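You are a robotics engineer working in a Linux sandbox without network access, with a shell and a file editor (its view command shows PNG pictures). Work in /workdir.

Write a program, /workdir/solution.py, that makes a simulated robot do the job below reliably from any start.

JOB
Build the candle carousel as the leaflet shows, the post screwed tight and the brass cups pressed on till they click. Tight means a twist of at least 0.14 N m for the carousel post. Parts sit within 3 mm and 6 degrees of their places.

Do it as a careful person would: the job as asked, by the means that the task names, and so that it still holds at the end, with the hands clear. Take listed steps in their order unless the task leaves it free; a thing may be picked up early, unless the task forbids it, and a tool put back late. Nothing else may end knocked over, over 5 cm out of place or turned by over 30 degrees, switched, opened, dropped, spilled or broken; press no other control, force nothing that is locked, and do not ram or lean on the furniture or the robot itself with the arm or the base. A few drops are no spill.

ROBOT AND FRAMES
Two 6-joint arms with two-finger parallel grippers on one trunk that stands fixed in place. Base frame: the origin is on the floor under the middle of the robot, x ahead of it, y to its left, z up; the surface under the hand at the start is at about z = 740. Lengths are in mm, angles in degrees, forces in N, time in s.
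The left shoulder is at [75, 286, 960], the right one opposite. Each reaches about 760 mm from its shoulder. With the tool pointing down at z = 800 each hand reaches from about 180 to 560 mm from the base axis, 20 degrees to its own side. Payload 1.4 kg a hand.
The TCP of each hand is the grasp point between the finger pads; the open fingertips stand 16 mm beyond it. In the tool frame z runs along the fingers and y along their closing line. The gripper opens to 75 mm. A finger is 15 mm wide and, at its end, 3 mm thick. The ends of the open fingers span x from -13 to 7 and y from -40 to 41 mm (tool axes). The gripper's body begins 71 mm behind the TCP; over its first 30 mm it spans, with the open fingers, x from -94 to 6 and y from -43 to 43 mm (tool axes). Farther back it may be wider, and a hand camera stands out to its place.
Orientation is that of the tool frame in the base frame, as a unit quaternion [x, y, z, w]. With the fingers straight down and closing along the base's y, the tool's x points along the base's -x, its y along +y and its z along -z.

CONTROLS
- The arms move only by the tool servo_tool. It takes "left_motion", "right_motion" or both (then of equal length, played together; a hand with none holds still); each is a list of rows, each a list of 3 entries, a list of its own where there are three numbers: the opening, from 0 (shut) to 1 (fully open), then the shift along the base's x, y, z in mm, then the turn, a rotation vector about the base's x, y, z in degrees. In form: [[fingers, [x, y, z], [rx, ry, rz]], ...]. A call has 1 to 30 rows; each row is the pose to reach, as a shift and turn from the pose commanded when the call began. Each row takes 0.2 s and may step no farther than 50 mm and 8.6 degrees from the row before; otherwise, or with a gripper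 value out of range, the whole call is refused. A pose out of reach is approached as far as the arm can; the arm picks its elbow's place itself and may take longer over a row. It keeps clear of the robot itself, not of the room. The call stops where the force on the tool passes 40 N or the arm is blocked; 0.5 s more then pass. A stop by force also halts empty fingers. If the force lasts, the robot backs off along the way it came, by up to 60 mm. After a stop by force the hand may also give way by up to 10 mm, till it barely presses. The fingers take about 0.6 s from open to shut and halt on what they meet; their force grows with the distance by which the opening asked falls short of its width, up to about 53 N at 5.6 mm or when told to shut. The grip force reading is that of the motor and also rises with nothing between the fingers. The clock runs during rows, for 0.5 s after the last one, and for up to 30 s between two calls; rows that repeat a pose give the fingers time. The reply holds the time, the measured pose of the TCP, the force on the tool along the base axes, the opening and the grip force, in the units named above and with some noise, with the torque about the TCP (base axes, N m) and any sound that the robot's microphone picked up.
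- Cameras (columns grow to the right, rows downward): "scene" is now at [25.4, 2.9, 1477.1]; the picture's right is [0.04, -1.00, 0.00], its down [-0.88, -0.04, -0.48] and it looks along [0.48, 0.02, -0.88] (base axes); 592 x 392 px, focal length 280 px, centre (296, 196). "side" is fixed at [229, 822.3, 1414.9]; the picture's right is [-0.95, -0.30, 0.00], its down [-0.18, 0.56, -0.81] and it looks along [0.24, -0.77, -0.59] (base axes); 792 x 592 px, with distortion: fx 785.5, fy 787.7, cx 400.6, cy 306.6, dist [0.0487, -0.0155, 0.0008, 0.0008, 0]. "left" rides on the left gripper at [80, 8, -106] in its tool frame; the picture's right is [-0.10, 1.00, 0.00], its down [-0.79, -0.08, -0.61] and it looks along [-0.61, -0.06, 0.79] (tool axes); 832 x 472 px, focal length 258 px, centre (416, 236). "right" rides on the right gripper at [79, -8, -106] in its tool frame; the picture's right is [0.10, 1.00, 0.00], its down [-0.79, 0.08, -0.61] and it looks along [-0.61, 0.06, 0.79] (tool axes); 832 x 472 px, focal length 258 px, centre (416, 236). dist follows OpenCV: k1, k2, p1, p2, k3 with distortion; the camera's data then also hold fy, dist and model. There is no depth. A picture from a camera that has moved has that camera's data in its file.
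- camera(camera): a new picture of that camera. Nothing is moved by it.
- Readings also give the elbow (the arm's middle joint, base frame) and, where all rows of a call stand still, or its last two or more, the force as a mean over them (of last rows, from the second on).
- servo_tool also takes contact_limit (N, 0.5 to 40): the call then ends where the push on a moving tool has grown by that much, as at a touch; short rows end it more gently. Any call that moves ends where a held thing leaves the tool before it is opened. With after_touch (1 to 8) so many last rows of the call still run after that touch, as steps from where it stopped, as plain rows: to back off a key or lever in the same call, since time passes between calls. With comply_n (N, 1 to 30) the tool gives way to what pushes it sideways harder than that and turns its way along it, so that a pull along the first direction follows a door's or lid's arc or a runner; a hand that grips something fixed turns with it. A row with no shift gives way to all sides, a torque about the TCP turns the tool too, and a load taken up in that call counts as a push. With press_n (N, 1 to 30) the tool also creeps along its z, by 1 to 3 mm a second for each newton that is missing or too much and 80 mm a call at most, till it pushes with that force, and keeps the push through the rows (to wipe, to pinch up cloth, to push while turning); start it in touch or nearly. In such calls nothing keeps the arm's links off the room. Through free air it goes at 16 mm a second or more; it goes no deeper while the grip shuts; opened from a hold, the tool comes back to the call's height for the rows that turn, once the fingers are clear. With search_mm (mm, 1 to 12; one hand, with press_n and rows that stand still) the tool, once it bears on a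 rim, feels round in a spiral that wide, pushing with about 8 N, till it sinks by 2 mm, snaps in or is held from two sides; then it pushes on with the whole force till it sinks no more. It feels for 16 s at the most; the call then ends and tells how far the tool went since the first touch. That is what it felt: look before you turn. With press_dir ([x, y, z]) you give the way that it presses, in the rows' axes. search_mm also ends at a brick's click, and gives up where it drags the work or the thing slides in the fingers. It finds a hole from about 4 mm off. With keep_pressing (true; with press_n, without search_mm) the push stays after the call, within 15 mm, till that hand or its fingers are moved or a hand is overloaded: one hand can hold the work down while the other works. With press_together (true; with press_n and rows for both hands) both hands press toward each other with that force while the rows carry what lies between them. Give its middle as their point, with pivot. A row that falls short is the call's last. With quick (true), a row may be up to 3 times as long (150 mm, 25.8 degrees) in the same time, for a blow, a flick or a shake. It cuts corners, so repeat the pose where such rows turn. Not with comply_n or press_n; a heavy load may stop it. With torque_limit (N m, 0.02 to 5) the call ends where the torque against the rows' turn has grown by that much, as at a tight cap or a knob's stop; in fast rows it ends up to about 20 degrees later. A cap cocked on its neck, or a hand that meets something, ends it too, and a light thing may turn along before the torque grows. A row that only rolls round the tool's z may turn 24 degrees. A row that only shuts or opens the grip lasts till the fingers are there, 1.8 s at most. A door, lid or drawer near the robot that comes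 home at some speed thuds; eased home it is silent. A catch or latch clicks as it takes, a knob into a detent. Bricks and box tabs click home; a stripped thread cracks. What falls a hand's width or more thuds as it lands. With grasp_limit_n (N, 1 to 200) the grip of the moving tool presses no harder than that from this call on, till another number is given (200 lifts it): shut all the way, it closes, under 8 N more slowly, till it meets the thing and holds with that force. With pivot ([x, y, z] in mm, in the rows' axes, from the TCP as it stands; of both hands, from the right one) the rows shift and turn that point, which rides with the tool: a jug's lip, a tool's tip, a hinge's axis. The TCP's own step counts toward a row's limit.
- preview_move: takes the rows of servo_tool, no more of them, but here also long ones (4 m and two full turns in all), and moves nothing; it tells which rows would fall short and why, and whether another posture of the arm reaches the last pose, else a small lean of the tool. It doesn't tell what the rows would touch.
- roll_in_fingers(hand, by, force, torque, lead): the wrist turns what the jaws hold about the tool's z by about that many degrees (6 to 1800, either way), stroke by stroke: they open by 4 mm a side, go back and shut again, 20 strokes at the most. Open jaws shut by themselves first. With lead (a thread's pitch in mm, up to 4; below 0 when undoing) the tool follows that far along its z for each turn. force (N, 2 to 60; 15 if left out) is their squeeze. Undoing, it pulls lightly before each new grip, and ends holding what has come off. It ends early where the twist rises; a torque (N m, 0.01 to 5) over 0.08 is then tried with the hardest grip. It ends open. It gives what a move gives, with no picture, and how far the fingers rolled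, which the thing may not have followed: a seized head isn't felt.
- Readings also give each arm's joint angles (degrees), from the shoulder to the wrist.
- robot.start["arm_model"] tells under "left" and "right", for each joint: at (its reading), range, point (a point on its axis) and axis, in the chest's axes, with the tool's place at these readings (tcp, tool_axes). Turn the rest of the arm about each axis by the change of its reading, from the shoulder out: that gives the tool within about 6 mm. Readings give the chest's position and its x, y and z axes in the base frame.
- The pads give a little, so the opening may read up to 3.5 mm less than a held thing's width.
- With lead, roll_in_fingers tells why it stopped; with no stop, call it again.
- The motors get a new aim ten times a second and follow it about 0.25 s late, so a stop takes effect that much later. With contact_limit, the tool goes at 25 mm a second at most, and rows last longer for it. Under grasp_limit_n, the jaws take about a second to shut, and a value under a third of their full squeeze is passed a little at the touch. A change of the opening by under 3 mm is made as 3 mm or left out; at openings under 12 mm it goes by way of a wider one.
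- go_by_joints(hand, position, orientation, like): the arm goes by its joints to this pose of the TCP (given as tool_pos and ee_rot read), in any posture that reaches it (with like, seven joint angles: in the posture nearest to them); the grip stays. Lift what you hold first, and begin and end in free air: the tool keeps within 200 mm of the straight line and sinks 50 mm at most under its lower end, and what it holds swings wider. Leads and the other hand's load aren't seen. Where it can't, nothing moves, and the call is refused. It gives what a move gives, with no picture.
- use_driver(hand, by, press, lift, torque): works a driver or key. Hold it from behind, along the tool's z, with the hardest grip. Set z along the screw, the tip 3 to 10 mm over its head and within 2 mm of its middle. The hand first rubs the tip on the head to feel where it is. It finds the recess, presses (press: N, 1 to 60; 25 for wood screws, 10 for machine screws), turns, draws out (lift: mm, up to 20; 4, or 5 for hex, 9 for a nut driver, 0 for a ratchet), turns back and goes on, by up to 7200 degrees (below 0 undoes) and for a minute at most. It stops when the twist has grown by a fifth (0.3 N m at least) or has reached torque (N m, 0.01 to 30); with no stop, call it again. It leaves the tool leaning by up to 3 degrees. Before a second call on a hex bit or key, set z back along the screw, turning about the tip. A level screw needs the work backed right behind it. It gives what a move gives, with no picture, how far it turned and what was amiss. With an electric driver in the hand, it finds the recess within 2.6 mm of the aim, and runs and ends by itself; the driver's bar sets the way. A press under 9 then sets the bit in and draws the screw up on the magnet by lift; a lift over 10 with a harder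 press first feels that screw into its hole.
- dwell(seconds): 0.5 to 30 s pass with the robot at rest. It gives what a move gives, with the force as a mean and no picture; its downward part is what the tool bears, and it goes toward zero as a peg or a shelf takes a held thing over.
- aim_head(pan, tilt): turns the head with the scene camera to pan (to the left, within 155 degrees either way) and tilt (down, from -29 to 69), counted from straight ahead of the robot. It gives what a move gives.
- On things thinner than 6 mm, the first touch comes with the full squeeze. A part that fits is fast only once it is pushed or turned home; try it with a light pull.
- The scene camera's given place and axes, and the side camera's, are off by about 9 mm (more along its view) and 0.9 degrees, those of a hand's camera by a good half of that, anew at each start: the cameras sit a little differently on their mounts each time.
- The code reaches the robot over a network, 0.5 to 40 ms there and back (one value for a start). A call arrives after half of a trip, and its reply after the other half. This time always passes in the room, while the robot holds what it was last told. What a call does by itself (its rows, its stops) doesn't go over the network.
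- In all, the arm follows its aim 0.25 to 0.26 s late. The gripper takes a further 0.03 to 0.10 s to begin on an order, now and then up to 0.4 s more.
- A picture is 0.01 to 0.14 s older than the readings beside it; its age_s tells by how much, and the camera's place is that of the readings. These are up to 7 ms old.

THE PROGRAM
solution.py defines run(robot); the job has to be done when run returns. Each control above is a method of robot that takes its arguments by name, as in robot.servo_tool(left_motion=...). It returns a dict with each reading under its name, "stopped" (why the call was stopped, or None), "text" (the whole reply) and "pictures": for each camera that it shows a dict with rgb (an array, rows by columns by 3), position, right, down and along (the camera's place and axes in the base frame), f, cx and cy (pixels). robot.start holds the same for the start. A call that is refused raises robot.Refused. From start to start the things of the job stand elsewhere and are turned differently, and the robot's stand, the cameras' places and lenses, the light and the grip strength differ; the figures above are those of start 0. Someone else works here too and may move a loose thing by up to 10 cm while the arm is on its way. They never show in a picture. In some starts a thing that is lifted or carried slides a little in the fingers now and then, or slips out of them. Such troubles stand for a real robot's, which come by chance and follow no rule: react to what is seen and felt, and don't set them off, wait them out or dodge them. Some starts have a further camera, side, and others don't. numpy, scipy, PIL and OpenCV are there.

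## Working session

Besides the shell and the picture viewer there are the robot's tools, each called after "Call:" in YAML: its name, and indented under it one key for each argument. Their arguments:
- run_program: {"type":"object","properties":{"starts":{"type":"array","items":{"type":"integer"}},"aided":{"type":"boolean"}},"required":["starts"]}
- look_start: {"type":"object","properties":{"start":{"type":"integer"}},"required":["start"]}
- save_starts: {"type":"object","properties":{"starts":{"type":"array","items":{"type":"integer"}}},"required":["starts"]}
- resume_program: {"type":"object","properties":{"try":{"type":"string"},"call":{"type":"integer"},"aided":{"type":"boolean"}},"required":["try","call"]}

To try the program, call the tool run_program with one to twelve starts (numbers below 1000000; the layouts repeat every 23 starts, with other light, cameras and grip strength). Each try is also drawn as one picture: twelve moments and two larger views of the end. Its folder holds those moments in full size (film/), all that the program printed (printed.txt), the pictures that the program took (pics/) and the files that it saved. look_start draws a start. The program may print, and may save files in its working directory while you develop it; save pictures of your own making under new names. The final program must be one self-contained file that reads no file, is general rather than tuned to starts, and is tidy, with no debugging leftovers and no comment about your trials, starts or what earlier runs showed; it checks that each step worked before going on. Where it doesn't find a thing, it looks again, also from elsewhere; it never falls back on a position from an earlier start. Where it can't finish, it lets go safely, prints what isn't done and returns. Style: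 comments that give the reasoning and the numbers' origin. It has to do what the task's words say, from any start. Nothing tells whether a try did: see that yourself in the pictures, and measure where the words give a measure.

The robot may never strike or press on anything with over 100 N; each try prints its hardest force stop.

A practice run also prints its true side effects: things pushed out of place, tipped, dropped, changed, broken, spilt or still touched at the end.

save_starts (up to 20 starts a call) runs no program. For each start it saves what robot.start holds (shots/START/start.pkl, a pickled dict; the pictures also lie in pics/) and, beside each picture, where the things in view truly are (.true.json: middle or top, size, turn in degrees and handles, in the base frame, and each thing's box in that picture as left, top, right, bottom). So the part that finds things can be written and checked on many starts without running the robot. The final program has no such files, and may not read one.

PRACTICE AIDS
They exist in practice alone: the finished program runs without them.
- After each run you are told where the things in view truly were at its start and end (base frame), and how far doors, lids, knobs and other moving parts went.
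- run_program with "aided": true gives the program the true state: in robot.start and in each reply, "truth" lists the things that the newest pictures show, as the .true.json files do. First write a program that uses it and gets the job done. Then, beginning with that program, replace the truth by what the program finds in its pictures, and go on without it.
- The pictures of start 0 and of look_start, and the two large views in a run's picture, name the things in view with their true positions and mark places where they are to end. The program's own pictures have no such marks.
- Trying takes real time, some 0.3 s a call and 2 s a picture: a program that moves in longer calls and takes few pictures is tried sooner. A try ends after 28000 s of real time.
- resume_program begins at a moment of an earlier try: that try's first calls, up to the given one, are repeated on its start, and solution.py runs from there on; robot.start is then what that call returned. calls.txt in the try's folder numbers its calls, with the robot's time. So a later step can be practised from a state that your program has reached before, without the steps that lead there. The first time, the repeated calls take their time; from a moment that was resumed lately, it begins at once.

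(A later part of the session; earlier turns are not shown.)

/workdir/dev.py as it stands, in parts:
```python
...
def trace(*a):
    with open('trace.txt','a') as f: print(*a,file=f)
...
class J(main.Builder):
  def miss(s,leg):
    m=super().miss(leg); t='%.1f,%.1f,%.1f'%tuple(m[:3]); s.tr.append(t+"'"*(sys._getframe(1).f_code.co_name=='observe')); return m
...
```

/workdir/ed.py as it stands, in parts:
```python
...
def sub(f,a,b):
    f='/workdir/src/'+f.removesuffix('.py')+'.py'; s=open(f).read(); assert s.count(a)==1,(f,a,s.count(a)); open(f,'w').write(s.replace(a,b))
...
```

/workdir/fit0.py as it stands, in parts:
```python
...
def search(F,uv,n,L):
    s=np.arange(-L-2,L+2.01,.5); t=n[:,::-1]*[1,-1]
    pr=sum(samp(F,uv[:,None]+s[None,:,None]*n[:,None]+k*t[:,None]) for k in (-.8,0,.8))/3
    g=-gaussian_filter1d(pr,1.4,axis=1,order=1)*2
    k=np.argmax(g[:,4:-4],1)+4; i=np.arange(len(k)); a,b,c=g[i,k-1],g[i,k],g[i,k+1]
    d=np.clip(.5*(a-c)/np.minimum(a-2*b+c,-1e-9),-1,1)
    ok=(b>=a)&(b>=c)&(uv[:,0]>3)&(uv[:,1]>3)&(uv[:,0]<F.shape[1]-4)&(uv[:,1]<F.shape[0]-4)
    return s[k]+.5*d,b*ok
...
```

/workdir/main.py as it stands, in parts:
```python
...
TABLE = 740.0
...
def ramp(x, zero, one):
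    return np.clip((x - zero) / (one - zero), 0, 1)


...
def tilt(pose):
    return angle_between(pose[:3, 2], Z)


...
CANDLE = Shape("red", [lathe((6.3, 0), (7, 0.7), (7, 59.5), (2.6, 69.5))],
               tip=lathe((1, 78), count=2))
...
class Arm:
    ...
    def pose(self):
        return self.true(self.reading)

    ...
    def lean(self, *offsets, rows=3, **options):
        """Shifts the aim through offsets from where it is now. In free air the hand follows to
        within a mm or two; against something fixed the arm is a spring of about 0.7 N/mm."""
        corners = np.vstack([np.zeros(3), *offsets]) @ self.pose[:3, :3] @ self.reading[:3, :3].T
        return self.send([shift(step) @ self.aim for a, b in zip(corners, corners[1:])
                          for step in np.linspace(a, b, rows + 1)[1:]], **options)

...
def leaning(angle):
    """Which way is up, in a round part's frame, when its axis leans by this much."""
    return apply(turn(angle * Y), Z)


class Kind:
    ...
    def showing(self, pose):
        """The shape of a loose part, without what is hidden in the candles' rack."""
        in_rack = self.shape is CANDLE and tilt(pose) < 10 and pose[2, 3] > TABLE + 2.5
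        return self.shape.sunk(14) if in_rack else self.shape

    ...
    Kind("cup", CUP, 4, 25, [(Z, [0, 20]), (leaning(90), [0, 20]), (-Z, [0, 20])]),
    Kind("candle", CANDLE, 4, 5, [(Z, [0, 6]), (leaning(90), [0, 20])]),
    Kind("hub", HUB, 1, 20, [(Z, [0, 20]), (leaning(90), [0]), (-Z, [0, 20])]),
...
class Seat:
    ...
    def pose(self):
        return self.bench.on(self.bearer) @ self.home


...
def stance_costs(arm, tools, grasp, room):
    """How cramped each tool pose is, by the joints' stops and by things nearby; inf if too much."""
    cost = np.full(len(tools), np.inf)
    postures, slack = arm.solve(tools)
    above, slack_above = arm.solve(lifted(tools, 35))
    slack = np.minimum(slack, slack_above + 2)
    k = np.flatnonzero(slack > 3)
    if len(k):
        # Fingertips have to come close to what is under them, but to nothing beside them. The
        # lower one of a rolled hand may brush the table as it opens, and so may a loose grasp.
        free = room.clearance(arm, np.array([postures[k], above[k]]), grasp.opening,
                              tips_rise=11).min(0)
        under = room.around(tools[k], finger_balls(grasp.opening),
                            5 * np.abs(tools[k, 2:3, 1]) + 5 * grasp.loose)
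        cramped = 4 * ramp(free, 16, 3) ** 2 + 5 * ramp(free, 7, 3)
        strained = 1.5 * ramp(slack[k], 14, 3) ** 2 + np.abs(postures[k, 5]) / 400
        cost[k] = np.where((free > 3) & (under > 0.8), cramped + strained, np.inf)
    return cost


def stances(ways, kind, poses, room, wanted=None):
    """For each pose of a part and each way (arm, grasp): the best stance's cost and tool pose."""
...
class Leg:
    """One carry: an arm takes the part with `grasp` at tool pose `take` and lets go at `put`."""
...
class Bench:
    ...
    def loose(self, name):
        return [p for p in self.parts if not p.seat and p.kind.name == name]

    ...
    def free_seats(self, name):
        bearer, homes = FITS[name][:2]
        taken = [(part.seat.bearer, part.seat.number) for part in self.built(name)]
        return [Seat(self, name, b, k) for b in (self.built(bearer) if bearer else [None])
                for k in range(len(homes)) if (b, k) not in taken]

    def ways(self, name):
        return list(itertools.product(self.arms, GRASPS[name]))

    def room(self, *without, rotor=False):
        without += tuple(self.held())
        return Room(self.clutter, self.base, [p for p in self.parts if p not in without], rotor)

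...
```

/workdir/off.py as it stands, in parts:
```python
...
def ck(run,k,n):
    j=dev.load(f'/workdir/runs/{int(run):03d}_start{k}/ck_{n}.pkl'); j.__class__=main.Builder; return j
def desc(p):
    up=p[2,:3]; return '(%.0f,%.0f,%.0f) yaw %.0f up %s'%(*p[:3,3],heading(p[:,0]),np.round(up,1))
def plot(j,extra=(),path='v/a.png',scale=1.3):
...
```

```bash
cd /workdir && cat src/j_handle.py
```

```text
# ---------------------------------------------------------------------------------------------
# Taking and putting
# ---------------------------------------------------------------------------------------------

def spun_like(kind, pose, other):
    """A round part's pose, turned about its own axis to match another."""
    return pose @ turn(heading((inv(pose) @ other)[:, 0]) * Z) if kind.round else pose


class Hands(Bench):
    def hover(self, arm, tool, wanted):
        """The posture that far out from a tool pose, or as far as the arm has reach and room."""
        tools = np.array([lifted(tool, d) for d in np.arange(0, wanted + 1, 5.0)])
        postures, slack = arm.solve(tools)
        free = self.room().around(tools, hand_balls(arm.opening))
        good = (slack > 1) & (free > min(free[0], 8) - 3)
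        return postures[max(np.argmin(np.r_[good, False]) - 1, 0)]

    def in_front(self, shot, part):
        """Where other parts hide a part in a picture."""
        def depths(other):
            return apply(inv(shot.eye) @ other.pose, other.shape.corners)[:, 2]

        return sum((shot.mask(other.shape, other.pose, 3) for other in self.parts
                    if depths(other).max() > 20 and depths(other).mean() < depths(part).mean() - 15),
                   np.zeros_like(shot.hidden))

    def sight(self, shot, part, wide):
        """Updates a loose part's pose from a close picture; a `wide` search also finds it if it
        has been nudged or has tipped over."""
        kind, covered = part.kind, [self.in_front(shot, part)]

        def fit_from(start, spread, reaches):
            lean = 0.3 if kind.round and abs(start[2, 2]) > 0.98 else 4
            return Fit([shot], part.showing, start, [spread, spread, 1.5, lean, lean, spread + 1],
                       reaches, covered=covered)

        fit = fit_from(part.pose, 3, (6, 4, 3, 2))
        if fit.count < 25:
            return  # it is hidden from here, so what was seen before has to do
        if fit.share < (0.9 if wide else 0.6):
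            about = apply(part.pose, part.shape.middle)
            tipped = [kind.resting(up, heading(part.pose[:, 0]), about[:2])
                      for up, _ in kind.rests[:min(kind.usual, 2)]
                      if wide and angle_between(up, part.pose[2, :3]) > 20]
            nudges = np.array([twist([x, y, 0, 0, 0, yaw], about) for x in range(-15, 16, 3)
                               for y in range(-15, 16, 3) for yaw in range(-16, 17, 4)])
            for pose, margin in zip([part.pose, *tipped], (0, 0.1, 0.1)):
                other = fit_from(best_overlap(shot, part.shape, nudges @ pose), 6, (8, 5, 3, 2, 2))
                fit = other if other.share > fit.share + margin else fit
        if fit.share < 0.45:
            self.fallen |= {kind.name} if kind.round else set()
            raise Trouble(f"a {kind.name} is not where it was")
        part.pose = right_way_round(kind, [shot], fit.pose)

    def take(self, leg):
        """Picks a part up; returns False if it lies so differently that a new plan is needed."""
        arm, part, grasp = leg.arm, leg.part, leg.grasp
        before, tool = part.pose, inv(part.pose) @ leg.take

        def as_planned(wide):
            self.sight(arm.look(), part, wide)
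            part.pose = spun_like(part.kind, part.pose, before)
            change = norm(gap(part.pose @ tool, leg.take).reshape(2, 3))
            return (change < (15 if wide else 25)).all() and arm.solve(part.pose @ tool)[1] > -2

        def check_free(goal, within):
            if norm(gap(goal, arm.pose)[:3]) > within:
                raise Trouble(f"something keeps the fingers from a {part.kind.name}")

        arm.opening = grasp.opening
        self.travel(arm, bent(self.hover(arm, leg.take, 75)))
        if not as_planned(True):
            return False
        arm.follow([self.hover(arm, part.pose @ tool, 60)])
        arm.move(lifted(part.pose @ tool, 14), contact_limit=20)
        if not as_planned(False):
            self.back_out(arm)
            return False
        arm.settle(lifted(part.pose @ tool, 14), (1.5, 1.5, 4))
        check_free(lifted(part.pose @ tool, 14), 9)
        if not arm.lean(gap(part.pose @ tool, arm.pose)[:3], rows=5, contact_limit=20):
            arm.settle(part.pose @ tool, (1.2, 1.2, 1.5))
        check_free(part.pose @ tool, 6)
        # The pads centre the part and square it; only what lies along them stays as it was.
        offset = gap(inv(arm.pose) @ part.pose, inv(tool), apply(tool, PAD))
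        part.held = twist(offset * [1, 0, 1, 0, 1, 0], PAD) @ grasp.squaring @ inv(tool)
        part.gripped = part.hung = part.held
        arm.grip(0, 15 if grasp.loose else 30)
        if abs(arm.width - grasp.width) > 4 + 2 * grasp.loose or arm.width < 1:
            raise Trouble(f"the fingers closed to {arm.width:.1f} mm on a {part.kind.name}")
        arm.load, arm.load_width, part.choice = part, arm.width, leg.choice
        arm.move(shift(30 * Z) @ arm.pose)
        return True

    def feel_held(self, shot, part, sunk=-1, loose=False):
        """Updates how the part lies in the fingers, in which it may have slid.

        One picture hardly tells how far away it is. So each fit starts anew from how it was
        gripped, and errors along the line of sight don't add up. Once its foot is out of sight,
        the fit starts from how it hung before that.
        """
        prior, shape = shot.tool @ (part.hung if sunk > 0 else part.gripped), part.shape.sunk(sunk)
        fit = Fit([shot], shape, prior, [0.8, 0.5, 0.8, 0.7, 2, 0.7], (5, 3, 2, 2),
                  shot.tool @ part.held, shot.tool)
        if fit.share < 0.7:
            slips = [twist([x, 0, z, 0, pitch, 0], PAD) for x in range(-6, 7, 2)
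                     for z in range(-4, 11, 2) for pitch in range(-24, 25, 4)]
            if loose:
                slips += [turn([roll, pitch, yaw], PAD) for roll in range(-30, 31, 6)
                          for pitch in range(-24, 25, 4) for yaw in range(-16, 17, 4)]
            slid = best_overlap(shot, shape, shot.tool @ np.array(slips) @ part.held)
            spread = [3, 2, 4, 12, 8, 8] if loose else [3, 0.5, 4, 1, 6, 1]
            other = max((Fit([shot], shape, prior, spread, start=start, axes=shot.tool)
                         for start in (slid, fit.pose)), key=lambda fit: fit.share)
            if other.share > fit.share + 0.12:
                fit, part.gripped = other, inv(shot.tool) @ other.pose
        part.held = inv(shot.tool) @ fit.pose
        if sunk <= 0:
            part.hung = part.held

    def find_seat(self, shot, bearer, wide):
        """Updates the base and the part that bears a seat."""
        load = shot.arm.load
        held = (shot.mask(load.shape, shot.tool @ load.held, 1) if load
                else np.zeros(shot.hidden.shape, np.uint8))
        rotor = sum(shot.mask(p.shape, p.pose, 2) for p in self.built("hub") + self.built("vane"))
        fit = Fit([shot], self.group(), self.base, [2, 2, 2, 0.3, 0.3, 1], (4, 3, 2),
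                  covered=[held + rotor])
        if wide or fit.share < 0.62:
            fit = max(fit, Fit([shot], self.group(), self.base, [5, 5, 3, 0.5, 0.5, 3],
                               (16, 11, 7, 4, 3, 2), covered=[held + rotor]),
                      key=lambda fit: fit.share)
        if fit.share < 0.4:
            raise Trouble("the base is not where it was")
        self.set_base(fit.pose)
        if bearer:
            # The hub spins on its spindle, and rocks on it by about 3 degrees.
            spins = bearer.shape is HUB
            spread = [2, 2, 1.5, 2, 2, 5] if spins else [0.7, 0.7, 0.5, 0.5, 0.5, 0.1]
            prior = spun_like(bearer.kind, bearer.seat.pose, bearer.pose)
            fits = [Fit([shot], self.group(bearer), start, spread, (5, 3, 2), covered=[held])
                    for start in [prior] + spins * [best_turn([shot], SLOTTED_HUB, prior, 60)]]
            fit = max(fits, key=lambda fit: fit.share)
            if fit.share < 0.35:
                raise Trouble(f"the {bearer.kind.name} is not where it was")
            bearer.home = inv(self.on(bearer.seat.bearer)) @ fit.pose
            self.set_base(self.base)

    def target(self, leg, height):
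        """The tool pose in which the held part is that far above its goal."""
        part = leg.part
        goal = leg.seat.pose if leg.seat else leg.goal
        return shift(height * Z) @ spun_like(part.kind, goal, leg.put @ part.held) @ inv(part.held)

    def miss(self, leg):
        """How far the held part is from its home."""
        return (leg.arm.pose @ leg.part.held - leg.seat.pose)[:3, 3]

    def observe(self, leg, wide=False):
        """A new picture of part and seat; returns how far the part is from its home."""
        shot = leg.arm.look()
        sunk = leg.seat.hides - (shot.tool @ leg.part.held - leg.seat.pose)[2, 3]
        self.feel_held(shot, leg.part, sunk + 1 if sunk > 2 and leg.seat.hides > 0 else -1)
        self.find_seat(shot, leg.seat.bearer, wide)
        return self.miss(leg)

    def let_go(self, leg):
        arm = leg.arm
        arm.grip(min(leg.grasp.width + 10, 75))
        self.back_out(arm)

    def back_out(self, arm, distance=40):
        arm.move(arm.tool(self.hover(arm, arm.pose, distance)), 0.3)
        arm.rest()

    def set_down(self, leg):
        arm, part = leg.arm, leg.part
        self.travel(arm, self.hover(arm, self.target(leg, 0), 35))
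        self.feel_held(arm.look(), part)
        arm.move(self.target(leg, 10))
        lead = arm.lead
        arm.lean(gap(self.target(leg, -7), arm.pose)[2] * Z, rows=6)
        arm.relax(lead)
        part.pose = shift((arm.pose @ part.held - leg.goal)[:3, 3] * [1, 1, 0]) @ leg.rest
        self.let_go(leg)

    def slide_in(self, leg, miss, aside):
        """Lowers the part onto its seat and nudges it till it is in; returns whether it is.

        Friction makes a move miss by about a mm, which is more than the chamfers forgive. So
        the part may land on the rim, and is then slid towards the hole, barely pushing. The hub
        would spin away under a sliding vane, so that is lifted and put down anew instead.
        """
        arm, seat = leg.arm, leg.seat
        lag = gap(arm.aim, arm.reading)[:3]
        deepest_lag = lag[2] - 7
        way, down = np.r_[aside - miss[:2], 0], (miss[2] - seat.depth + 2.5) * Z
        arm.lean(way - down / 3, way - down)
        pushed_at = np.inf
        for step in range(8):
            miss = self.miss(leg)
            if step % 3 == 2 or miss[2] < seat.inside or seat.spins:
                miss = self.observe(leg)
            if miss[2] < seat.inside:
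                return True
            if miss[2] > seat.depth + 1:  # still in the air, held up by the joints' friction
                lag[2] = np.clip(gap(arm.aim, arm.reading)[2], deepest_lag, lag[2])
            push = gap(arm.aim, arm.reading)[:3] - lag
            way = np.r_[aside - miss[:2] + polar(0.8 * (step > 2), 137 * step), 0]
            if miss[2] < min(seat.depth - 3.2, pushed_at - 0.7):
                pushed_at = miss[2]
                arm.lean(-5 * Z - push * [0.5, 0.5, 1])
                continue
            pushed_at = np.inf
            if miss[2] > seat.depth + 1 and lag[2] > deepest_lag and norm(way) < 1.5:
                arm.lean(0.6 * way - 3 * Z)
            elif seat.spins:
                arm.lean(12 * Z + 0.6 * way, 0.6 * way - np.clip(2.5 + push[2], -2, 3) * Z)
            else:
                # It takes a lead of 1.5 mm to break the friction of the joints and the rim.
                ahead = max(push @ unit(way), 0) * (step > 0) + norm(way) / 2 + 1.5
                arm.lean(min(ahead, 8) * unit(way) - 2 * Z - push)
        return self.miss(leg)[2] < seat.inside and self.observe(leg)[2] < seat.inside

    def insert(self, leg):
        """Brings the held part home in its seat, and stops pushing.

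        What the pictures leave open lies along the line of sight. If the part comes to rest on
        the rim, the height that it seems to have there tells by how much they are off.
        """
        arm, seat = leg.arm, leg.seat
        self.travel(arm, bent(self.hover(arm, self.target(leg, 0), seat.depth + 35)))
        self.observe(leg, True)
        farther = seat.bias
        for spread in np.copysign(1.3, seat.bias) * np.array([0, 0, 1, -1, 2, -2]):
            arm.move(self.target(leg, seat.depth + 8), 0.3)
            miss = self.observe(leg)
            lead, snaps = arm.lead, arm.snaps
            sight = (seat.pose - arm.pose @ arm.mount)[:3, 3]
            sight /= norm(sight[:2])
            aside = (farther + spread) * sight[:2]
            home = self.slide_in(leg, miss, aside) and self.press(leg, lead, snaps)
            above = self.miss(leg)[2] - seat.depth
            arm.relax(lead)
            if home:
                return
            if 0.7 < above < 3.5:
                farther = max(above / sight[2], -3)
            arm.lean((seat.depth + 20 - self.miss(leg)[2]) * Z, rows=5)
            self.observe(leg, True)
        raise Trouble(f"a {leg.part.kind.name} does not go into its seat")

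    def press(self, leg, lead, snaps):
        """Pushes a part home; a cup straight down, harder and harder till it snaps."""
        arm = leg.arm
        if leg.part.kind.name != "cup":
            for _ in range(3):
                left = self.miss(leg)[2]
                if left < 2 or arm.lean(-min(left + 1, 6) * Z):
                    break
            return True
        arm.grip(0)
        floating, foot = arm.posture + lead, (arm.pose @ leg.part.held)[:3, 3]
        for newtons in range(12, 45, 4):
            stopped = arm.follow([floating + arm.spring(-newtons * Z, foot, arm.posture)], 0.3)
            if stopped or arm.snaps > snaps:
                break
        return arm.snaps > snaps
```

```bash
cd /workdir && cat src/k_job.py
```

```text
# ---------------------------------------------------------------------------------------------
# The job
# ---------------------------------------------------------------------------------------------

PATIENCE = 36  # steps without a further part built in; a step that goes wrong counts thrice


class Builder(Hands):
    def __init__(self, robot):
        super().__init__(robot)
        self.refused = robot.Refused
        self.tight = self.shifted = False
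        self.last = None  # the part that was carried last

    def hemmed_in(self, vane):
        """Whether the finished rotor would be in the way of lifting a loose vane."""
        room = self.room(vane, rotor=True)
        return (stances(self.ways("vane"), vane.kind, [vane.pose], room)[0].min() > 2.5
                or norm(apply(vane.pose, VANE.corners)[:, :2] - self.base[:2, 3]).min() < 124)

    def plan(self, name):
        """The cheapest next carry; parts are only set down on the way if that is much easier."""
        seats = self.free_seats(name) if name == self.due() else []
        parts = self.held() or self.loose(name)
        if not parts:
            raise Trouble(f"no loose {name} is in sight")
        groups = [parts]
        if name == "vane" and not self.built("vane") and len(parts) > 1:
            groups.insert(0, [vane for vane in parts if self.hemmed_in(vane)])
        for group in filter(None, groups):
            direct = group is parts or len(group) == 1
            leg = min((Leg(self, part, seats, False, direct) for part in group),
                      key=lambda leg: leg.cost)
            # The nearest parts go first, which makes room for setting down the others.
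            for part in sorted(group, key=lambda part: part.failures.sum() * 100
                               + part.pose[0, 3] * (part is not self.last)):
                if leg.cost > 4.5:
                    leg = min(leg, Leg(self, part, seats, True, direct), key=lambda leg: leg.cost)
                if leg.cost < 16:
                    break
            if np.isfinite(leg.cost):
                return leg
        return self.make_room(parts)

    def make_room(self, parts):
        """A carry that takes away the nearest loose neighbour of parts that no hand gets at."""
        def apart(other):
            return min(norm(other.pose[:2, 3] - part.pose[:2, 3]) for part in parts)

        for other in sorted((p for p in self.parts if not p.seat and p not in parts), key=apart):
            if apart(other) < 160 and not self.held():
                leg = Leg(self, other, [], True)
                if np.isfinite(leg.cost):
                    return leg
        raise Trouble(f"no hand can bring a {parts[0].kind.name} to its seat")

    def rotor_turn(self):
        """By how much to turn the rotor so that a free slot is easy to reach; 0 if one is."""
        hub, room = self.built("hub")[0], self.room(*self.built("vane"))
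        ways = [(arm, grasp) for arm, grasp in self.ways("vane") if grasp.awkward < 5]
        angles = np.arange(-180, 180, 10)
        poses = [hub.pose @ turn(a * Z) @ seat.home for a in angles for seat in self.free_seats("vane")]
        costs = stances(ways, KINDS["vane"], poses, room)[0]
        costs = (costs + [grasp.awkward for _, grasp in ways]).reshape(len(angles), -1)
        # The rotor doesn't stop exactly, so the angles next to the chosen one have to do as well.
        safe = np.minimum(ndimage.maximum_filter1d(costs, 3, axis=0, mode="wrap"), costs + 4).min(1)
        best = (safe + np.abs(angles) / 60).argmin()
        return angles[best] * (costs[angles == 0].min() > safe[best] + Leg.EFFORT)

    def turn_rotor(self, angle):
        """Turns the rotor as far that way as a hand can, with a vane between its open fingers."""
        hub, room = self.built("hub")[0], self.room(*self.built("vane"))
        # The fingers go 5 mm, or 10 degrees, before they touch the bar.
        turns = np.array([turn(np.sign(angle) * a * Z) for a in range(0, abs(angle) + 11, 5)])
        options = []
        for arm, vane, grasp in itertools.product(self.arms, self.built("vane"), GRASPS["vane"][:12]):
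            costs = stance_costs(arm, hub.pose @ turns @ vane.seat.home @ grasp.pose, grasp, room)
            count = np.argmax(np.r_[costs, np.inf] > 1.5)
            options.append((count - grasp.cost - grasp.awkward / 8, count, arm, vane, grasp))
        _, count, arm, vane, grasp = max(options, key=lambda option: option[0])
        if count < 4:
            return False
        arm.opening = grasp.opening
        self.travel(arm, self.hover(arm, vane.pose @ grasp.pose, 50))
        for height in (18, 2):
            self.find_seat(arm.look(), hub, True)
            arm.move(shift(height * Z) @ vane.pose @ grasp.pose, 0.3)
        tools = shift(2 * Z) @ hub.pose @ turns[:count] @ vane.seat.home @ grasp.pose
        arm.follow(arm.solve(tools)[0], 0.3)
        hub.home = hub.home @ turns[count - 3]
        self.set_base(self.base)
        self.back_out(arm)
        self.find_seat(arm.look(), hub, True)
        return True

    def base_place(self, middle):
        """A free place from which the base's seats are neither too near nor too far.

        Setting it down misses by up to 8 mm, and the base has to stay within 50 mm of its place.
        """
        wanted = np.clip(np.clip(middle[0], 330, 430) - middle[0], -33, 33)
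        things = np.vstack([self.clutter] + [apply(part.pose, part.shape.skin)
                                             for part in self.parts if not part.seat])
        places = middle + box(wanted * np.array([1, 0.75, 0.5]), (0, -12, 12), (0,))
        return next((place for place in places
                     if abs(wanted) > 25 and norm((things - place)[:, :2]).min() > 110), middle)

    def shift_base(self, arm, way):
        """With open fingers round the post: lifts the base a little and sets it down aside."""
        lead, start = arm.lead, arm.pose
        arm.grip(0, 40)
        arm.lean(18 * Z, rows=5)  # its weight of 4 N and the joints' friction take half of this
        goal = shift(way + (arm.pose - start)[2, 3] * Z) @ start
        arm.move(goal, 0.15)
        arm.settle(goal, (2, 2, 6))
        arm.follow([arm.solve(shift(way - 5 * Z) @ start)[0] + lead], 0.15)
        arm.relax(lead)
        arm.grip(45)
        self.set_base(shift((arm.pose - start)[:3, 3] * [1, 1, 0]) @ self.base)
        self.find_seat(arm.look(), None, True)

    def screw(self, post):
        """Turns the post home, stroke by stroke."""
        spins = np.array([turn(a * Z) for a in range(180, -181, -4)])
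        room, options = self.room(post), []
        for arm, grasp in itertools.product(self.arms, GRASPS["post"][2:8]):
            tools = shift(post.pose[:3, 3]) @ spins @ grasp.pose
            postures, slack = arm.solve(tools)
            good = ((slack > 5) & (arm.solve(lifted(tools, 35))[1] > 0)
                    & (room.clearance(arm, postures, 45) > 10))
            runs, count = ndimage.label(good)
            options += [((runs == k).sum() - 10 * grasp.cost + postures[runs == k, 2].min() / 10,
                         arm, tools[runs == k]) for k in range(1, count + 1)]
        if not options:
            raise Trouble("no hand can turn the post")
        _, arm, tools = max(options, key=lambda option: option[0])
        first, place = post.pose[:3, 3].copy(), self.base_place(self.base[:3, 3])

        def arc(sink=0.0, back=0.0):
            """A stroke round the post; `back` of what the base has drifted is undone on the way."""
            drift = post.pose[:3, 3] - first
            return arm.solve(np.array([shift(drift * [1 - b, 1 - b, 1] - sink * Z) @ tool for b, tool
                                       in zip(np.linspace(0, back, len(tools)), tools)]))[0]

        def thread_left():
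            shot = arm.look()
            self.find_seat(shot, None, True)
            fit = Fit([shot], POST, post.pose, [0.5, 0.5, 3, 0.5, 0.5, 1], (5, 3, 2))
            post.home = shift((inv(self.base) @ fit.pose)[2, 3] * Z)
            self.set_base(self.base)
            return post.home[2, 3] - 20

        arm.opening = 45
        self.travel(arm, self.hover(arm, tools[0], 60))
        thread_left()
        arm.move(arm.tool(arc()[0]))
        left = thread_left()
        for _ in range(30):
            arm.settle(arm.tool(arc()[0]), (1, 1, 3))
            lead = arm.lead
            arm.grip(0, 40)
            # Pushing down keeps the base from sliding or turning along.
            stroke = arc(1, 0.5)
            stroke += arm.spring(-12 * Z, post.pose[:3, 3], stroke)
            arm.follow(stroke[:1], 0.3)
            stopped = arm.follow(stroke, 1.0 if left > 1.3 else 0.6, torque_limit=0.25)
            arm.relax(lead)
            arm.grip(45)
            arm.follow(arc()[:np.abs(arc() - arm.posture).sum(1).argmin() + 1][::-1])
            left = thread_left()
            if stopped and "torque" in stopped and left < 0.8:
                post.home = post.seat.home = shift(20 * Z)
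                self.set_base(self.base)
                way = (place - self.base[:3, 3]) * [1, 1, 0]
                self.tight = self.shifted or norm(way) < 15
                if not self.tight:  # one more stroke follows, to be sure that it has stayed tight
                    self.shifted = True
                    arm.follow(arc()[:len(tools) // 2])
                    self.shift_base(arm, way)
                arm.opening = 75
                return self.back_out(arm, 60)
        raise Trouble("the post does not get tight")

    def carry(self, leg):
        arm, part = leg.arm, leg.part
        self.last = part
        part.failures[leg.choice] += 3  # stays only if this carry goes wrong
        fallen = self.fallen.copy()
        if not arm.load and not self.take(leg):
            part.failures[leg.choice] -= 2
            return
        self.fallen.add(part.kind.name)
        if leg.grasp.loose:  # the part may have turned in the fingers, which calls for a new plan
            self.feel_held(arm.look(), part, loose=True)
            leg = self.plan(part.kind.name)
        if not leg.seat:
            self.set_down(leg)
        elif not self.install(leg):
            return
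        part.failures[leg.choice] -= 3
        self.fallen = fallen

    def install(self, leg):
        arm, part = leg.arm, leg.part
        self.insert(leg)
        part.seat, part.home = leg.seat, leg.seat.home
        if part.kind.name == "vane":
            part.home = part.home @ DROOP
        if part.kind.name == "hub":
            part.home = inv(leg.seat.bearer.pose) @ spun_like(part.kind, leg.seat.pose,
                                                              arm.pose @ part.held)
        self.set_base(self.base)
        self.let_go(leg)
        return self.check(arm.look(), part)

    def check(self, shot, part):
        """Whether a part that has been let go sits at its home; if not, it counts as loose."""
        self.find_seat(shot, part.seat.bearer, False)
        fit = Fit([shot], part.showing, part.pose, [0.5, 0.5, 4, 2, 2, 2], (6, 4, 3, 2))
        off = gap(fit.pose, part.pose)
        if fit.share > 0.35 and off[2] < 2.8 and norm(off[3:5]) < 7:
            return True
        part.seat, part.pose = None, fit.pose
        if fit.share < 0.6:
            raise Trouble(f"a {part.kind.name} is not in its seat")
        return False

    def retreat(self):
        """Stops pushing, frees fingers that hold no part, and rises out of whatever is near."""
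        for arm in self.busy if self.parts else []:
            arm.relax(0)
            if not arm.load and arm.opening == 0:
                arm.grip(min(arm.width + 12, 75))
            self.back_out(arm, 30)

    def due(self):
        """The kind of part whose turn it is; None if all are built in."""
        return next((name for name, kind in KINDS.items() if len(self.built(name)) < kind.count),
                    None)

    def step(self):
        if self.held():
            return self.carry(self.plan(self.held()[0].kind.name))
        if self.built("post") and not self.tight:
            return self.screw(self.built("post")[0])
        if self.due() == "vane" and self.built("vane"):
            angle = self.rotor_turn()
            if angle and self.turn_rotor(angle):
                return None
        return self.carry(self.plan(self.due()))

    def build(self):
        """Works till a last look confirms that all is built, or till it gets no further."""
        troubles, most, idle, sure = 0, 0, 0, False
        while idle < PATIENCE:
            try:
                if not sure:
                    self.retreat()
                    if self.bare is None:
                        self.first_look(troubles)
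                    else:
                        self.look_again(troubles)
                    if not self.due():
                        return
                self.step()
                sure = bool(self.due())
            except (Trouble, self.refused) as trouble:
                print("Trouble:", trouble)
                troubles, idle, sure = troubles + 1, idle + 2, False
            most, idle = (len(self.built()), 0) if len(self.built()) > most else (most, idle + 1)

    def stand_back(self):
        """Sets down what is still held, and takes both hands away."""
        for arm in sorted(self.arms, key=lambda arm: not arm.load):
            try:
                if arm.load:
                    self.retreat()
                    self.set_down(Leg(self, arm.load, [], True))
                self.park(arm)
            except (Trouble, self.refused) as trouble:
                print("Trouble:", trouble)


def run(robot):
    builder = Builder(robot)
    try:
        builder.build()
    finally:
        builder.stand_back()
    lacking = [f"{kind.count - len(builder.built(name))} x {name}" for name, kind in KINDS.items()
               if len(builder.built(name)) < kind.count] + ["tightening the post"] * (not builder.tight)
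    print("Not done: " + ", ".join(lacking) if lacking else "The carousel is built.")
```

```bash
cd /workdir && cat off.py ed.py build.py ts.py && cat runs/040_start34/trace.txt | tail -30 | cut -c1-220
```

```text
"development only: offline look at checkpoints"
import dev,main,numpy as np,glob,time
from main import *
def ck(run,k,n):
    j=dev.load(f'/workdir/runs/{int(run):03d}_start{k}/ck_{n}.pkl'); j.__class__=main.Builder; return j
def desc(p):
    up=p[2,:3]; return '(%.0f,%.0f,%.0f) yaw %.0f up %s'%(*p[:3,3],heading(p[:,0]),np.round(up,1))
def plot(j,extra=(),path='v/a.png',scale=1.3):
    "top view: x up, y left"
    W,H=int(1300*scale),int(640*scale); im=np.full((H,W,3),60,np.uint8); f=lambda p:np.int32(np.c_[(650-np.atleast_2d(p)[:,1])*scale,(780-np.atleast_2d(p)[:,0])*scale])
    if j.bare is not None:
        for q in f(CORNER+CELL*np.argwhere(j.bare)): cv2.circle(im,tuple(q),3,(110,90,70),-1)
    c=j.clutter[j.clutter[:,2].argsort()]
    for p,q in zip(c,f(c)): v=int(min(255,90+(p[2]-740)*1.5)); cv2.circle(im,tuple(q),3,(v,v,v),-1)
    cv2.circle(im,tuple(f(j.base[:3,3])[0]),int(100*scale),(40,70,120),-1)
    col=dict(post=(120,170,220),tree=(0,200,0),cup=(0,220,255),candle=(0,0,255),hub=(60,60,220),vane=(170,230,250))
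    def sh(shape,pose,c,t=-1):
        for pc in shape.pieces:
            h=cv2.convexHull(f(apply(pose,pc))); cv2.fillConvexPoly(im,h,c) if t<0 else cv2.polylines(im,[h],True,c,t)
    for p in j.parts: sh(p.shape,p.pose,col[p.kind.name])
    for shape,pose,c in extra: sh(shape,pose,c,1)
    if path: cv2.imwrite(path,im)
    return im
def first(k):
    "the newest first-look checkpoint of a layout"
    f=sorted(g for g in glob.glob(f'/workdir/runs/*_start{k}/ck_50.pkl'))[-1]; j=dev.load(f); j.__class__=main.Builder
    for a in j.arms: a.reading=forward(a.side,view_posture(a,PARKED))
    return j
"development only: small editing helpers"
def sub(f,a,b):
    f='/workdir/src/'+f.removesuffix('.py')+'.py'; s=open(f).read(); assert s.count(a)==1,(f,a,s.count(a)); open(f,'w').write(s.replace(a,b))
def between(f,a,b,new):
    f='/workdir/src/'+f.removesuffix('.py')+'.py'; s=open(f).read(); assert s.count(a)==1,(f,a,s.count(a)); i=s.index(a); j=s.index(b,i+1) if b else len(s); open(f,'w').write(s[:i]+new+s[j:])
import glob,sys
src=''.join(open(f).read() for f in sorted(glob.glob('/workdir/src/*.py')))
open('/workdir/main.py','w').write(src)
"development only: short trace: python ts.py RUN START.. ; shows only what is out of the ordinary"
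import sys,re
for k in sys.argv[2:]:
    out=[]
    for l in open(f'runs/{int(sys.argv[1]):03d}_start{k}/trace.txt'):
        w=l.split(); tries=l.count('[ ')-('screw' in l or 'chk [ ' in l)*l.count('chk [ ') ; tries=len(re.findall(r' \[ -?\d+\.\d,',l))
        if w[1] in('stock',): out.append('%s:stock%s'%(w[0],''.join(re.findall(r" [a-z]{2}[1-9]|\(.*?\)",l)))); continue
        if w[1] in('screw','turn','TROUBLE'): out.append(w[0]+':'+re.sub(r'\s+',' ',' '.join(w[1:]))[:60]) if w[1]!='turn' or abs(float(w[2])-float(w[-1]))>15 else 0; continue
        t=re.search('TROUBLE (.*)|LOOSE|REPLAN',l); n=len(re.findall(r"\d,-?\d+\.\d(?: |$|')",l))
        if t or tries>1 or int(w[3])>=(48 if w[1]=='vane' else 19): out.append('%s:%s%s%s%s%s%s'%(w[0],w[1][:2],w[2],w[3],w[4][0],'x%d'%tries if tries>1 else '',' !'+(t.group(1) or t.group(0))[:40] if t else ''))
    print(k,' | '.join(out))
1065 candle r 5 =2.1 2s w13.0 4.7,0.3,51.9' -0.8,-1.0,21.8' [ 1.2,1.2,11.1 -0.0,0.1,6.4 -0.6,0.5,6.3' ] -0.6,0.5,6.3 1.0,0.7,5.9 0.7,1.6,5.6 P3 6 0.8,1.6,5.1 chk [0. 0. 0.] 0.00 LOOSE TROUBLE a candle is not in its seat
1122 stock [465.4 -61.4] po0 tr0 cu0 ca2 hu1 va6 [('candle', 90), ('candle', 90)]
1122 TROUBLE no hand can bring a candle to its seat
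1153 stock [465.2 -62.6] po0 tr0 cu0 ca2 hu1 va6 [('candle', 92), ('candle', 88)]
1153 TROUBLE no hand can bring a candle to its seat
1184 stock [464.7 -62.7] po0 tr0 cu0 ca2 hu1 va6 [('candle', 93), ('candle', 91)]
1184 TROUBLE no hand can bring a candle to its seat
1215 stock [465.2 -62.1] po0 tr0 cu0 ca2 hu1 va6 [('candle', 91), ('candle', 90)]
1215 TROUBLE no hand can bring a candle to its seat
1246 stock [464.7 -62.7] po0 tr0 cu0 ca2 hu1 va6 [('candle', 89), ('candle', 100)]
1246 candle r 20 =13.6 44s w12.8 -0.3,-5.0,45.0' -0.0,0.3,20.3' [ -0.1,1.9,13.1 -0.1,1.6,13.1 0.4,0.1,13.1 -0.0,0.9,13.2' -1.2,3.0,13.1 -0.5,2.2,13.2 -0.5,2.0,13.2 0.1,0.9,13.1' -0.3,1.8,13.3 -0.5,2.8,13.4 -0.3,0.3,12.9 
1325 TROUBLE no hand can bring a candle to its seat
1356 stock [465.2 -61.9] po0 tr0 cu0 ca1 hu1 va6 [('candle', 89)]
1356 TROUBLE no hand can bring a candle to its seat
1387 stock [465.6 -62.1] po0 tr0 cu0 ca1 hu1 va6 [('candle', 89)]
1387 TROUBLE no hand can bring a candle to its seat
1418 stock [464.5 -62.9] po0 tr0 cu0 ca1 hu1 va6 [('candle', 89)]
1418 TROUBLE no hand can bring a candle to its seat
1449 stock [465.5 -61.7] po0 tr0 cu0 ca1 hu1 va6 [('candle', 89)]
1449 TROUBLE no hand can bring a candle to its seat
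1480 stock [466. -63.] po0 tr0 cu0 ca1 hu1 va6 [('candle', 90)]
1480 TROUBLE no hand can bring a candle to its seat
1511 stock [465.2 -61.9] po0 tr0 cu0 ca1 hu1 va6 [('candle', 89)]
1511 TROUBLE no hand can bring a candle to its seat
1542 stock [465.7 -61.4] po0 tr0 cu0 ca1 hu1 va6 [('candle', 89)]
1542 TROUBLE no hand can bring a candle to its seat
1573 stock [465.6 -62.6] po0 tr0 cu0 ca1 hu1 va6 [('candle', 88)]
1573 TROUBLE no hand can bring a candle to its seat
1604 stock [464.9 -61.6] po0 tr0 cu0 ca1 hu1 va6 [('candle', 89)]
1604 TROUBLE no hand can bring a candle to its seat
```

```bash
cd /workdir && cat runs/040_start35/trace.txt | tail -24 | cut -c1-200; cat runs/039_start25/trace.txt | cut -c1-200
```

```text
492 cup l 4 =2.1 3s w23.7 TROUBLE TEST drop of a cup
534 stock [451.1 151.5] po0 tr1 cu4 ca4 hu1 va6 [('tree', 101), ('cup', 85)]
534 vane l 21 >2.3 10s w11.1
553 TROUBLE no hand can bring a tree to its seat
584 stock [451.1 152. ] po0 tr1 cu4 ca4 hu1 va6 [('tree', 100), ('cup', 89)]
584 TROUBLE no hand can bring a tree to its seat
615 stock [451.  150.5] po0 tr1 cu4 ca4 hu1 va6 [('tree', 104), ('cup', 88)]
615 TROUBLE no hand can bring a tree to its seat
646 stock [451.2 151.7] po0 tr1 cu4 ca4 hu1 va6 [('tree', 101), ('cup', 87)]
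646 TROUBLE no hand can bring a tree to its seat
677 stock [451.4 151. ] po0 tr1 cu4 ca4 hu1 va6 [('tree', 101), ('cup', 90)]
677 TROUBLE no hand can bring a tree to its seat
708 stock [451.1 150.4] po0 tr1 cu4 ca4 hu1 va6 [('tree', 102), ('cup', 89)]
708 TROUBLE no hand can bring a tree to its seat
739 stock [451.6 151.6] po0 tr1 cu4 ca4 hu1 va6 [('tree', 100), ('cup', 89)]
739 TROUBLE no hand can bring a tree to its seat
770 stock [450.7 150.6] po0 tr1 cu4 ca4 hu1 va6 [('tree', 104), ('cup', 86)]
770 TROUBLE no hand can bring a tree to its seat
801 stock [450.5 152. ] po0 tr1 cu4 ca4 hu1 va6 [('tree', 101), ('cup', 88)]
801 TROUBLE no hand can bring a tree to its seat
832 stock [451.2 151.7] po0 tr1 cu4 ca4 hu1 va6 [('tree', 102), ('cup', 92)]
832 TROUBLE no hand can bring a tree to its seat
863 stock [451.2 151. ] po0 tr1 cu4 ca4 hu1 va6 [('tree', 102), ('cup', 88)]
863 TROUBLE no hand can bring a tree to its seat
50 stock [ 452.  -104.1] po1 tr4 cu4 ca4 hu1 va6 []
50 post r 4 =2.1 1s w18.4 -0.9,-0.2,38.5' 0.8,1.0,17.7' [ -0.9,-1.3,5.6 0.8,0.5,5.2 0.6,0.4,2.4 0.2,0.4,2.7' 1.0,0.0,0.3 -0.3,-0.1,0.4' ] -0.3,-0.1,0.4 -0.3,-0.1,0.4 chk [-0.1 -0.1  0.1] 0.97
73 screw [-0.1 -0.6  2.3]
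143 tree r 3 =2.5 3s w28.1 0.0,0.6,45.0' -1.8,-0.4,14.4' [ 1.0,0.8,6.7 -0.9,-0.2,3.2 -0.8,0.3,0.5 -0.6,-0.1,1.1' ] -0.6,-0.1,1.1 -0.6,-0.1,1.1 chk [-0.2 -0.4 -0.1] 0.93
163 tree r 3 =2.5 2s w28.1 2.0,0.6,46.0' -1.1,-0.7,16.1' [ 0.4,-0.8,4.9 0.1,-0.6,2.0 -0.2,-0.2,2.0' ] -0.2,-0.2,2.0 -0.2,-0.2,2.0 chk [0.9 0.2 0.1] 0.93
182 tree r 3 =2.7 1s w27.7 0.1,-3.3,46.1' -1.2,0.4,15.7' [ 1.5,0.8,5.5 1.2,1.2,5.3 0.6,-1.0,2.4 -0.5,0.3,2.9' ] -0.5,0.3,2.9 0.0,1.0,1.1 P1 0 0.0,1.0,1.1 chk [ 0.9 -0.3  0.5] 0.94
204 tree r 4 =3.4 1s w28.1 2.8,1.1,49.3' -2.3,1.4,14.7' [ 0.8,-0.7,4.0 0.8,-0.3,2.0 0.5,-0.0,2.1' ] 0.5,-0.0,2.1 1.2,-0.7,0.3 P1 2 1.2,-0.7,0.3 chk [ 0.4 -0.   0.4] 0.92
224 cup r 4 =2.2 3s w23.8 1.0,2.1,45.8' -2.5,-0.8,14.1' [ 0.6,-0.3,6.4 -0.3,-0.8,5.8 -1.6,-1.2,2.9 -1.3,-0.9,2.3' ] P3 14 -2.8,-1.3,-1.7 chk [ 0.9 -0.4  1.2] 0.93
247 cup r 4 =2.2 3s w23.8 -0.9,2.5,45.2' -0.8,-0.7,14.6' [ -1.1,-0.2,4.1 -0.9,-0.2,2.8 -1.8,-0.9,3.2' ] P6 26 -5.9,-1.1,-2.4 chk [ 1.3 -0.   0.7] 0.90
274 cup r 4 =2.4 1s w38.5 TROUBLE a cup is not where it was
310 stock [ 453.6 -104.7] po0 tr0 cu2 ca4 hu1 va6 []
310 cup r 4 =2.4 1s w23.0 -0.0,-0.3,40.5' 0.3,-0.1,14.0' [ 0.5,-2.1,4.8 0.0,-1.6,3.0 -0.5,-1.3,2.9' ] P6 25 -3.2,-4.8,-2.5 chk [ 1.  -1.5 -0.2] 0.88
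336 cup r 6 =4.7 3s w23.4 0.4,0.4,42.6' -2.1,0.9,11.5' [ 0.6,-1.2,5.6 -0.2,-0.6,3.9 0.4,-1.9,3.5 -0.2,-1.0,3.9' 0.5,-1.5,3.4 -0.1,-1.1,3.7' 1.0,0.1,3.0 0.9,-0.4,3.4' ] P7 4 0.3,0.1,-2.1 chk [-0.   1.2
367 candle r 4 =2.2 6s w13.0 0.4,1.5,48.4' -0.2,0.6,22.8' [ 1.2,0.6,11.1 1.2,0.6,10.3 0.2,0.9,7.7 0.2,0.8,7.7' 1.0,0.1,3.5 0.2,0.6,4.2' ] 0.2,0.6,4.2 0.4,0.1,-1.5 P1 0 0.4,0.1,-1.5 chk [-0.3  0.  -0.3
392 candle r 4 =2.2 4s w13.0 0.4,-0.1,52.3' -1.9,-0.8,18.6' [ 1.6,-0.6,10.4 1.5,0.4,9.4 0.7,-0.4,7.9 1.4,-0.2,8.3' 1.5,-1.0,4.5 1.2,-0.3,4.8' ] 1.2,-0.3,4.8 2.1,0.2,-1.6 P1 0 2.1,0.2,-1.6 chk [ 0.3  0
417 candle r 5 =2.3 2s w13.0 3.4,-2.3,51.2' -1.5,-0.9,20.7' [ 1.8,1.5,9.4 1.3,0.9,6.8 1.6,1.3,6.8' ] 1.6,1.3,6.8 1.6,0.9,2.1 1.9,0.5,-1.3 P2 0 1.9,0.5,-1.3 chk [-0.2 -0.1  0.2] 0.91
441 candle r 5 =2.2 1s w13.0 -1.8,1.4,50.7' -0.7,-1.7,21.0' [ 2.6,-1.2,10.8 1.2,-0.5,9.5 0.3,-0.5,5.4 1.9,0.8,2.2' ] 1.9,0.8,2.2 2.4,1.0,0.5 P1 1 2.4,1.0,0.5 chk [-0.   0.   0.2] 0.89
465 hub r 5 =2.2 0s w55.4 5.3,2.0,57.4' -1.4,-2.2,27.4' [ -0.0,-0.7,20.6 1.1,-0.5,18.7 1.0,1.2,17.8 1.6,0.0,18.0' -1.3,0.5,13.5 1.3,0.4,8.2 0.9,0.8,8.1' ] 0.9,0.8,8.1 1.0,0.8,2.9 1.2,0.5,-0.8 P2 0 1.2
491 vane r 14 >6.5 13s w11.2
509 vane r 3 =3.0 3s w9.0 -4.7,1.0,40.8' -3.4,4.1,20.6' [ -0.1,-1.9,8.9 -0.9,-0.9,8.4' -0.3,-0.5,2.0 -0.7,-0.6,2.3' ] -0.7,-0.6,2.3 -0.2,-1.0,1.0 P1 2 -0.2,-1.0,1.0 chk [ 0.9 -0.3  1.2] 0.96
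531 vane r 13 >9.4 8s w11.5
546 vane r 15 >6.3 9s w11.2
564 vane r 2 =3.6 2s w9.0 0.7,-2.3,42.0' 0.1,1.4,20.8' [ 1.8,-0.8,9.3 0.9,0.1,9.9' 1.6,0.6,6.7 1.0,-0.0,6.4' ] 1.0,-0.0,6.4 2.4,-0.5,3.0 2.6,-0.9,1.0 P2 2 2.6,-0.9,1.0 chk [ 0.7 -1.5  0.1] 0.92
588 vane l 20 >10.0 10s w11.2
605 vane r 1 =5.1 9s w9.4 -0.9,-2.1,43.9' 0.1,1.2,22.0' [ 0.8,1.3,12.5 -0.3,1.0,12.4' 0.6,1.4,12.1 -0.4,1.5,12.7' 0.3,1.7,12.9 -0.3,1.7,12.7' 0.1,1.1,12.6 -0.9,1.8,12.7' 0.9,2.1,13.3 -0.2,1.9,13.5' 0.
651 vane l 15 >9.6 6s w11.2
668 vane r 15 >6.7 8s w11.2
687 vane r 3 =3.9 2s w9.4 0.3,-2.8,36.5' 1.7,-0.4,20.7' [ -1.1,0.9,8.6 -0.9,0.6,8.6' -0.7,0.8,0.6 -0.9,0.2,0.7' ] -0.9,0.2,0.7 -0.9,0.2,0.7 chk [0.2 0.8 0.8] 1.00
709 vane l 77 >13.1 7s w11.5
727 vane r 15 >6.6 8s w11.2
744 vane r 3 =3.7 2s w9.4 -0.6,0.2,41.5' -1.2,0.8,17.4' [ 0.7,-0.7,11.4 -0.4,-0.4,12.5' 0.5,-2.5,10.8 -0.1,-1.0,10.6' 0.9,-1.2,6.7 0.3,-0.9,6.4' ] 0.3,-0.9,6.4 0.3,-1.1,0.9 P1 1 0.3,-1.1,0.9 chk [1.  
767 turn -160 True got -131
777 vane l 23 >10.3 7s w11.2
796 vane r 15 >6.4 10s w11.2
816 vane r 3 =3.7 1s w9.4 3.5,-4.9,44.7' -0.4,0.7,16.6' [ 0.1,-0.2,11.5 -0.4,-0.2,12.2' -0.2,-0.8,7.6 -0.0,-0.5,7.6' 0.4,-0.6,1.3 0.1,-0.8,1.6' ] 0.1,-0.8,1.6 0.1,-0.8,1.6 chk [0.7 0.5 0.2] 1.00
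870 stock [ 452.3 -105.4] po0 tr0 cu0 ca0 hu0 va0 []
```

```bash
cd /workdir && cat > t.py <<'E'
import glob,re,numpy as np,collections
D=collections.defaultdict(list)
for f in glob.glob('runs/0[34]*_start*/trace.txt'):
    for l in open(f):
        w=l.split()
        m=re.search(r",(-?\d+\.\d) chk \[\s*(-?[\d.]+)",l)
        if m and w[1] in('tree','candle','hub','vane','post','cup'): D[w[1]].append((float(m[1]),float(m[2]),'LOOSE' in l,f[5:16],w[0]))
for k,v in D.items():
    a=np.array([x[0] for x in v]); print(k,len(v),np.percentile(a,[0,50,90,98,100]),[x for x in v if x[0]>2.9 or x[2]])
E
python t.py
```

```text
post 20 [-3.4   0.35  1.62  1.8   1.8 ] []
tree 49 [-0.2   1.1   1.82  2.    2.  ] []
cup 31 [-10.8   -2.5   -0.7   -0.26   0.1 ] []
candle 28 [-2.8    0.     1.52   3.372  5.1  ] [(5.1, 0.0, True, '040_start34', '1065')]
hub 6 [-0.8   0.85  1.8   1.8   1.8 ] []
vane 38 [-1.3   0.85  1.8   2.26  3.  ] [(3.0, 0.9, False, '039_start28', '610')]
```

```bash
cd /workdir && export OMP_NUM_THREADS=1 OPENBLAS_NUM_THREADS=1 && cat > e.py <<'E'
from ed import *
sub('j_handle','''                if left < 2 or arm.lean(-min(left + 1, 6) * Z):
                    break
            return True
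''','''                if left < 2 or arm.lean(-min(left + 1, 6) * Z):
                    break
            return self.miss(leg)[2] < 3.5
''')
sub('f_parts','''in_rack = self.shape is CANDLE and tilt(pose) < 10 and pose[2, 3] > TABLE + 2.5''','''in_rack = self.shape is CANDLE and tilt(pose) < 10 and 2.5 < pose[2, 3] - TABLE < 13''')
sub('f_parts','''[(Z, [0, 6]), (leaning(90), [0, 20])]''','''[(Z, [0, 6, 20]), (leaning(90), [0, 20])]''')
sub('h_plan','''        cramped = 4 * ramp(free, 16, 3) ** 2 + 5 * ramp(free, 7, 3)
''','''        cramped = 4 * ramp(free, 16, 3) ** 2 + 5 * ramp(free, 7, 3) + 5 * (under < 0.8)
''')
sub('h_plan','(under > 0.8), cramped','(under > -2.2), cramped')
E
python e.py && python build.py && cat > t.py <<'E'
from off import *
for run,k,n,name in((40,34,791,'cup'),(40,34,1153,'candle'),(40,35,584,'tree')):
    j=ck(run,k,n)
    for p in j.loose(name):
        if tilt(p.pose)<20: continue
        c,t=stances(j.ways(name),p.kind,[p.pose],j.room(p)); print(k,n,name,desc(p.pose),[(i,round(x,1)) for i,x in enumerate(c[0]) if x<99])
        t0=time.time(); l=Leg(j,p,j.free_seats(name),True); print('  leg',l.cost,l.choice,l.seat,time.time()-t0)
    plot(j,path=f'v/p{n}.png',scale=0.8)
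a=[cv2.imread(f'v/p{n}.png') for n in(1153,584)]; cv2.imwrite('v/a.png',np.vstack(a))
E
python t.py
```

```text
34 791 cup (300,-367,751) yaw -26 up [1.  0.  0.1] []
  leg inf 0 None 5.499454021453857
34 1153 candle (487,-207,747) yaw -80 up [ 1.  0. -0.] [(42, np.float64(11.1)), (62, np.float64(6.4)), (63, np.float64(12.0)), (83, np.float64(6.5))]
  leg 11.770173270939118 83 None 36.10136580467224
34 1153 candle (727,-132,746) yaw 52 up [ 1. -0.  0.] []
  leg inf 0 None 38.38710594177246
35 584 tree (416,132,777) yaw 130 up [ 1.   0.  -0.2] []
  leg inf 0 None 12.494329452514648
```

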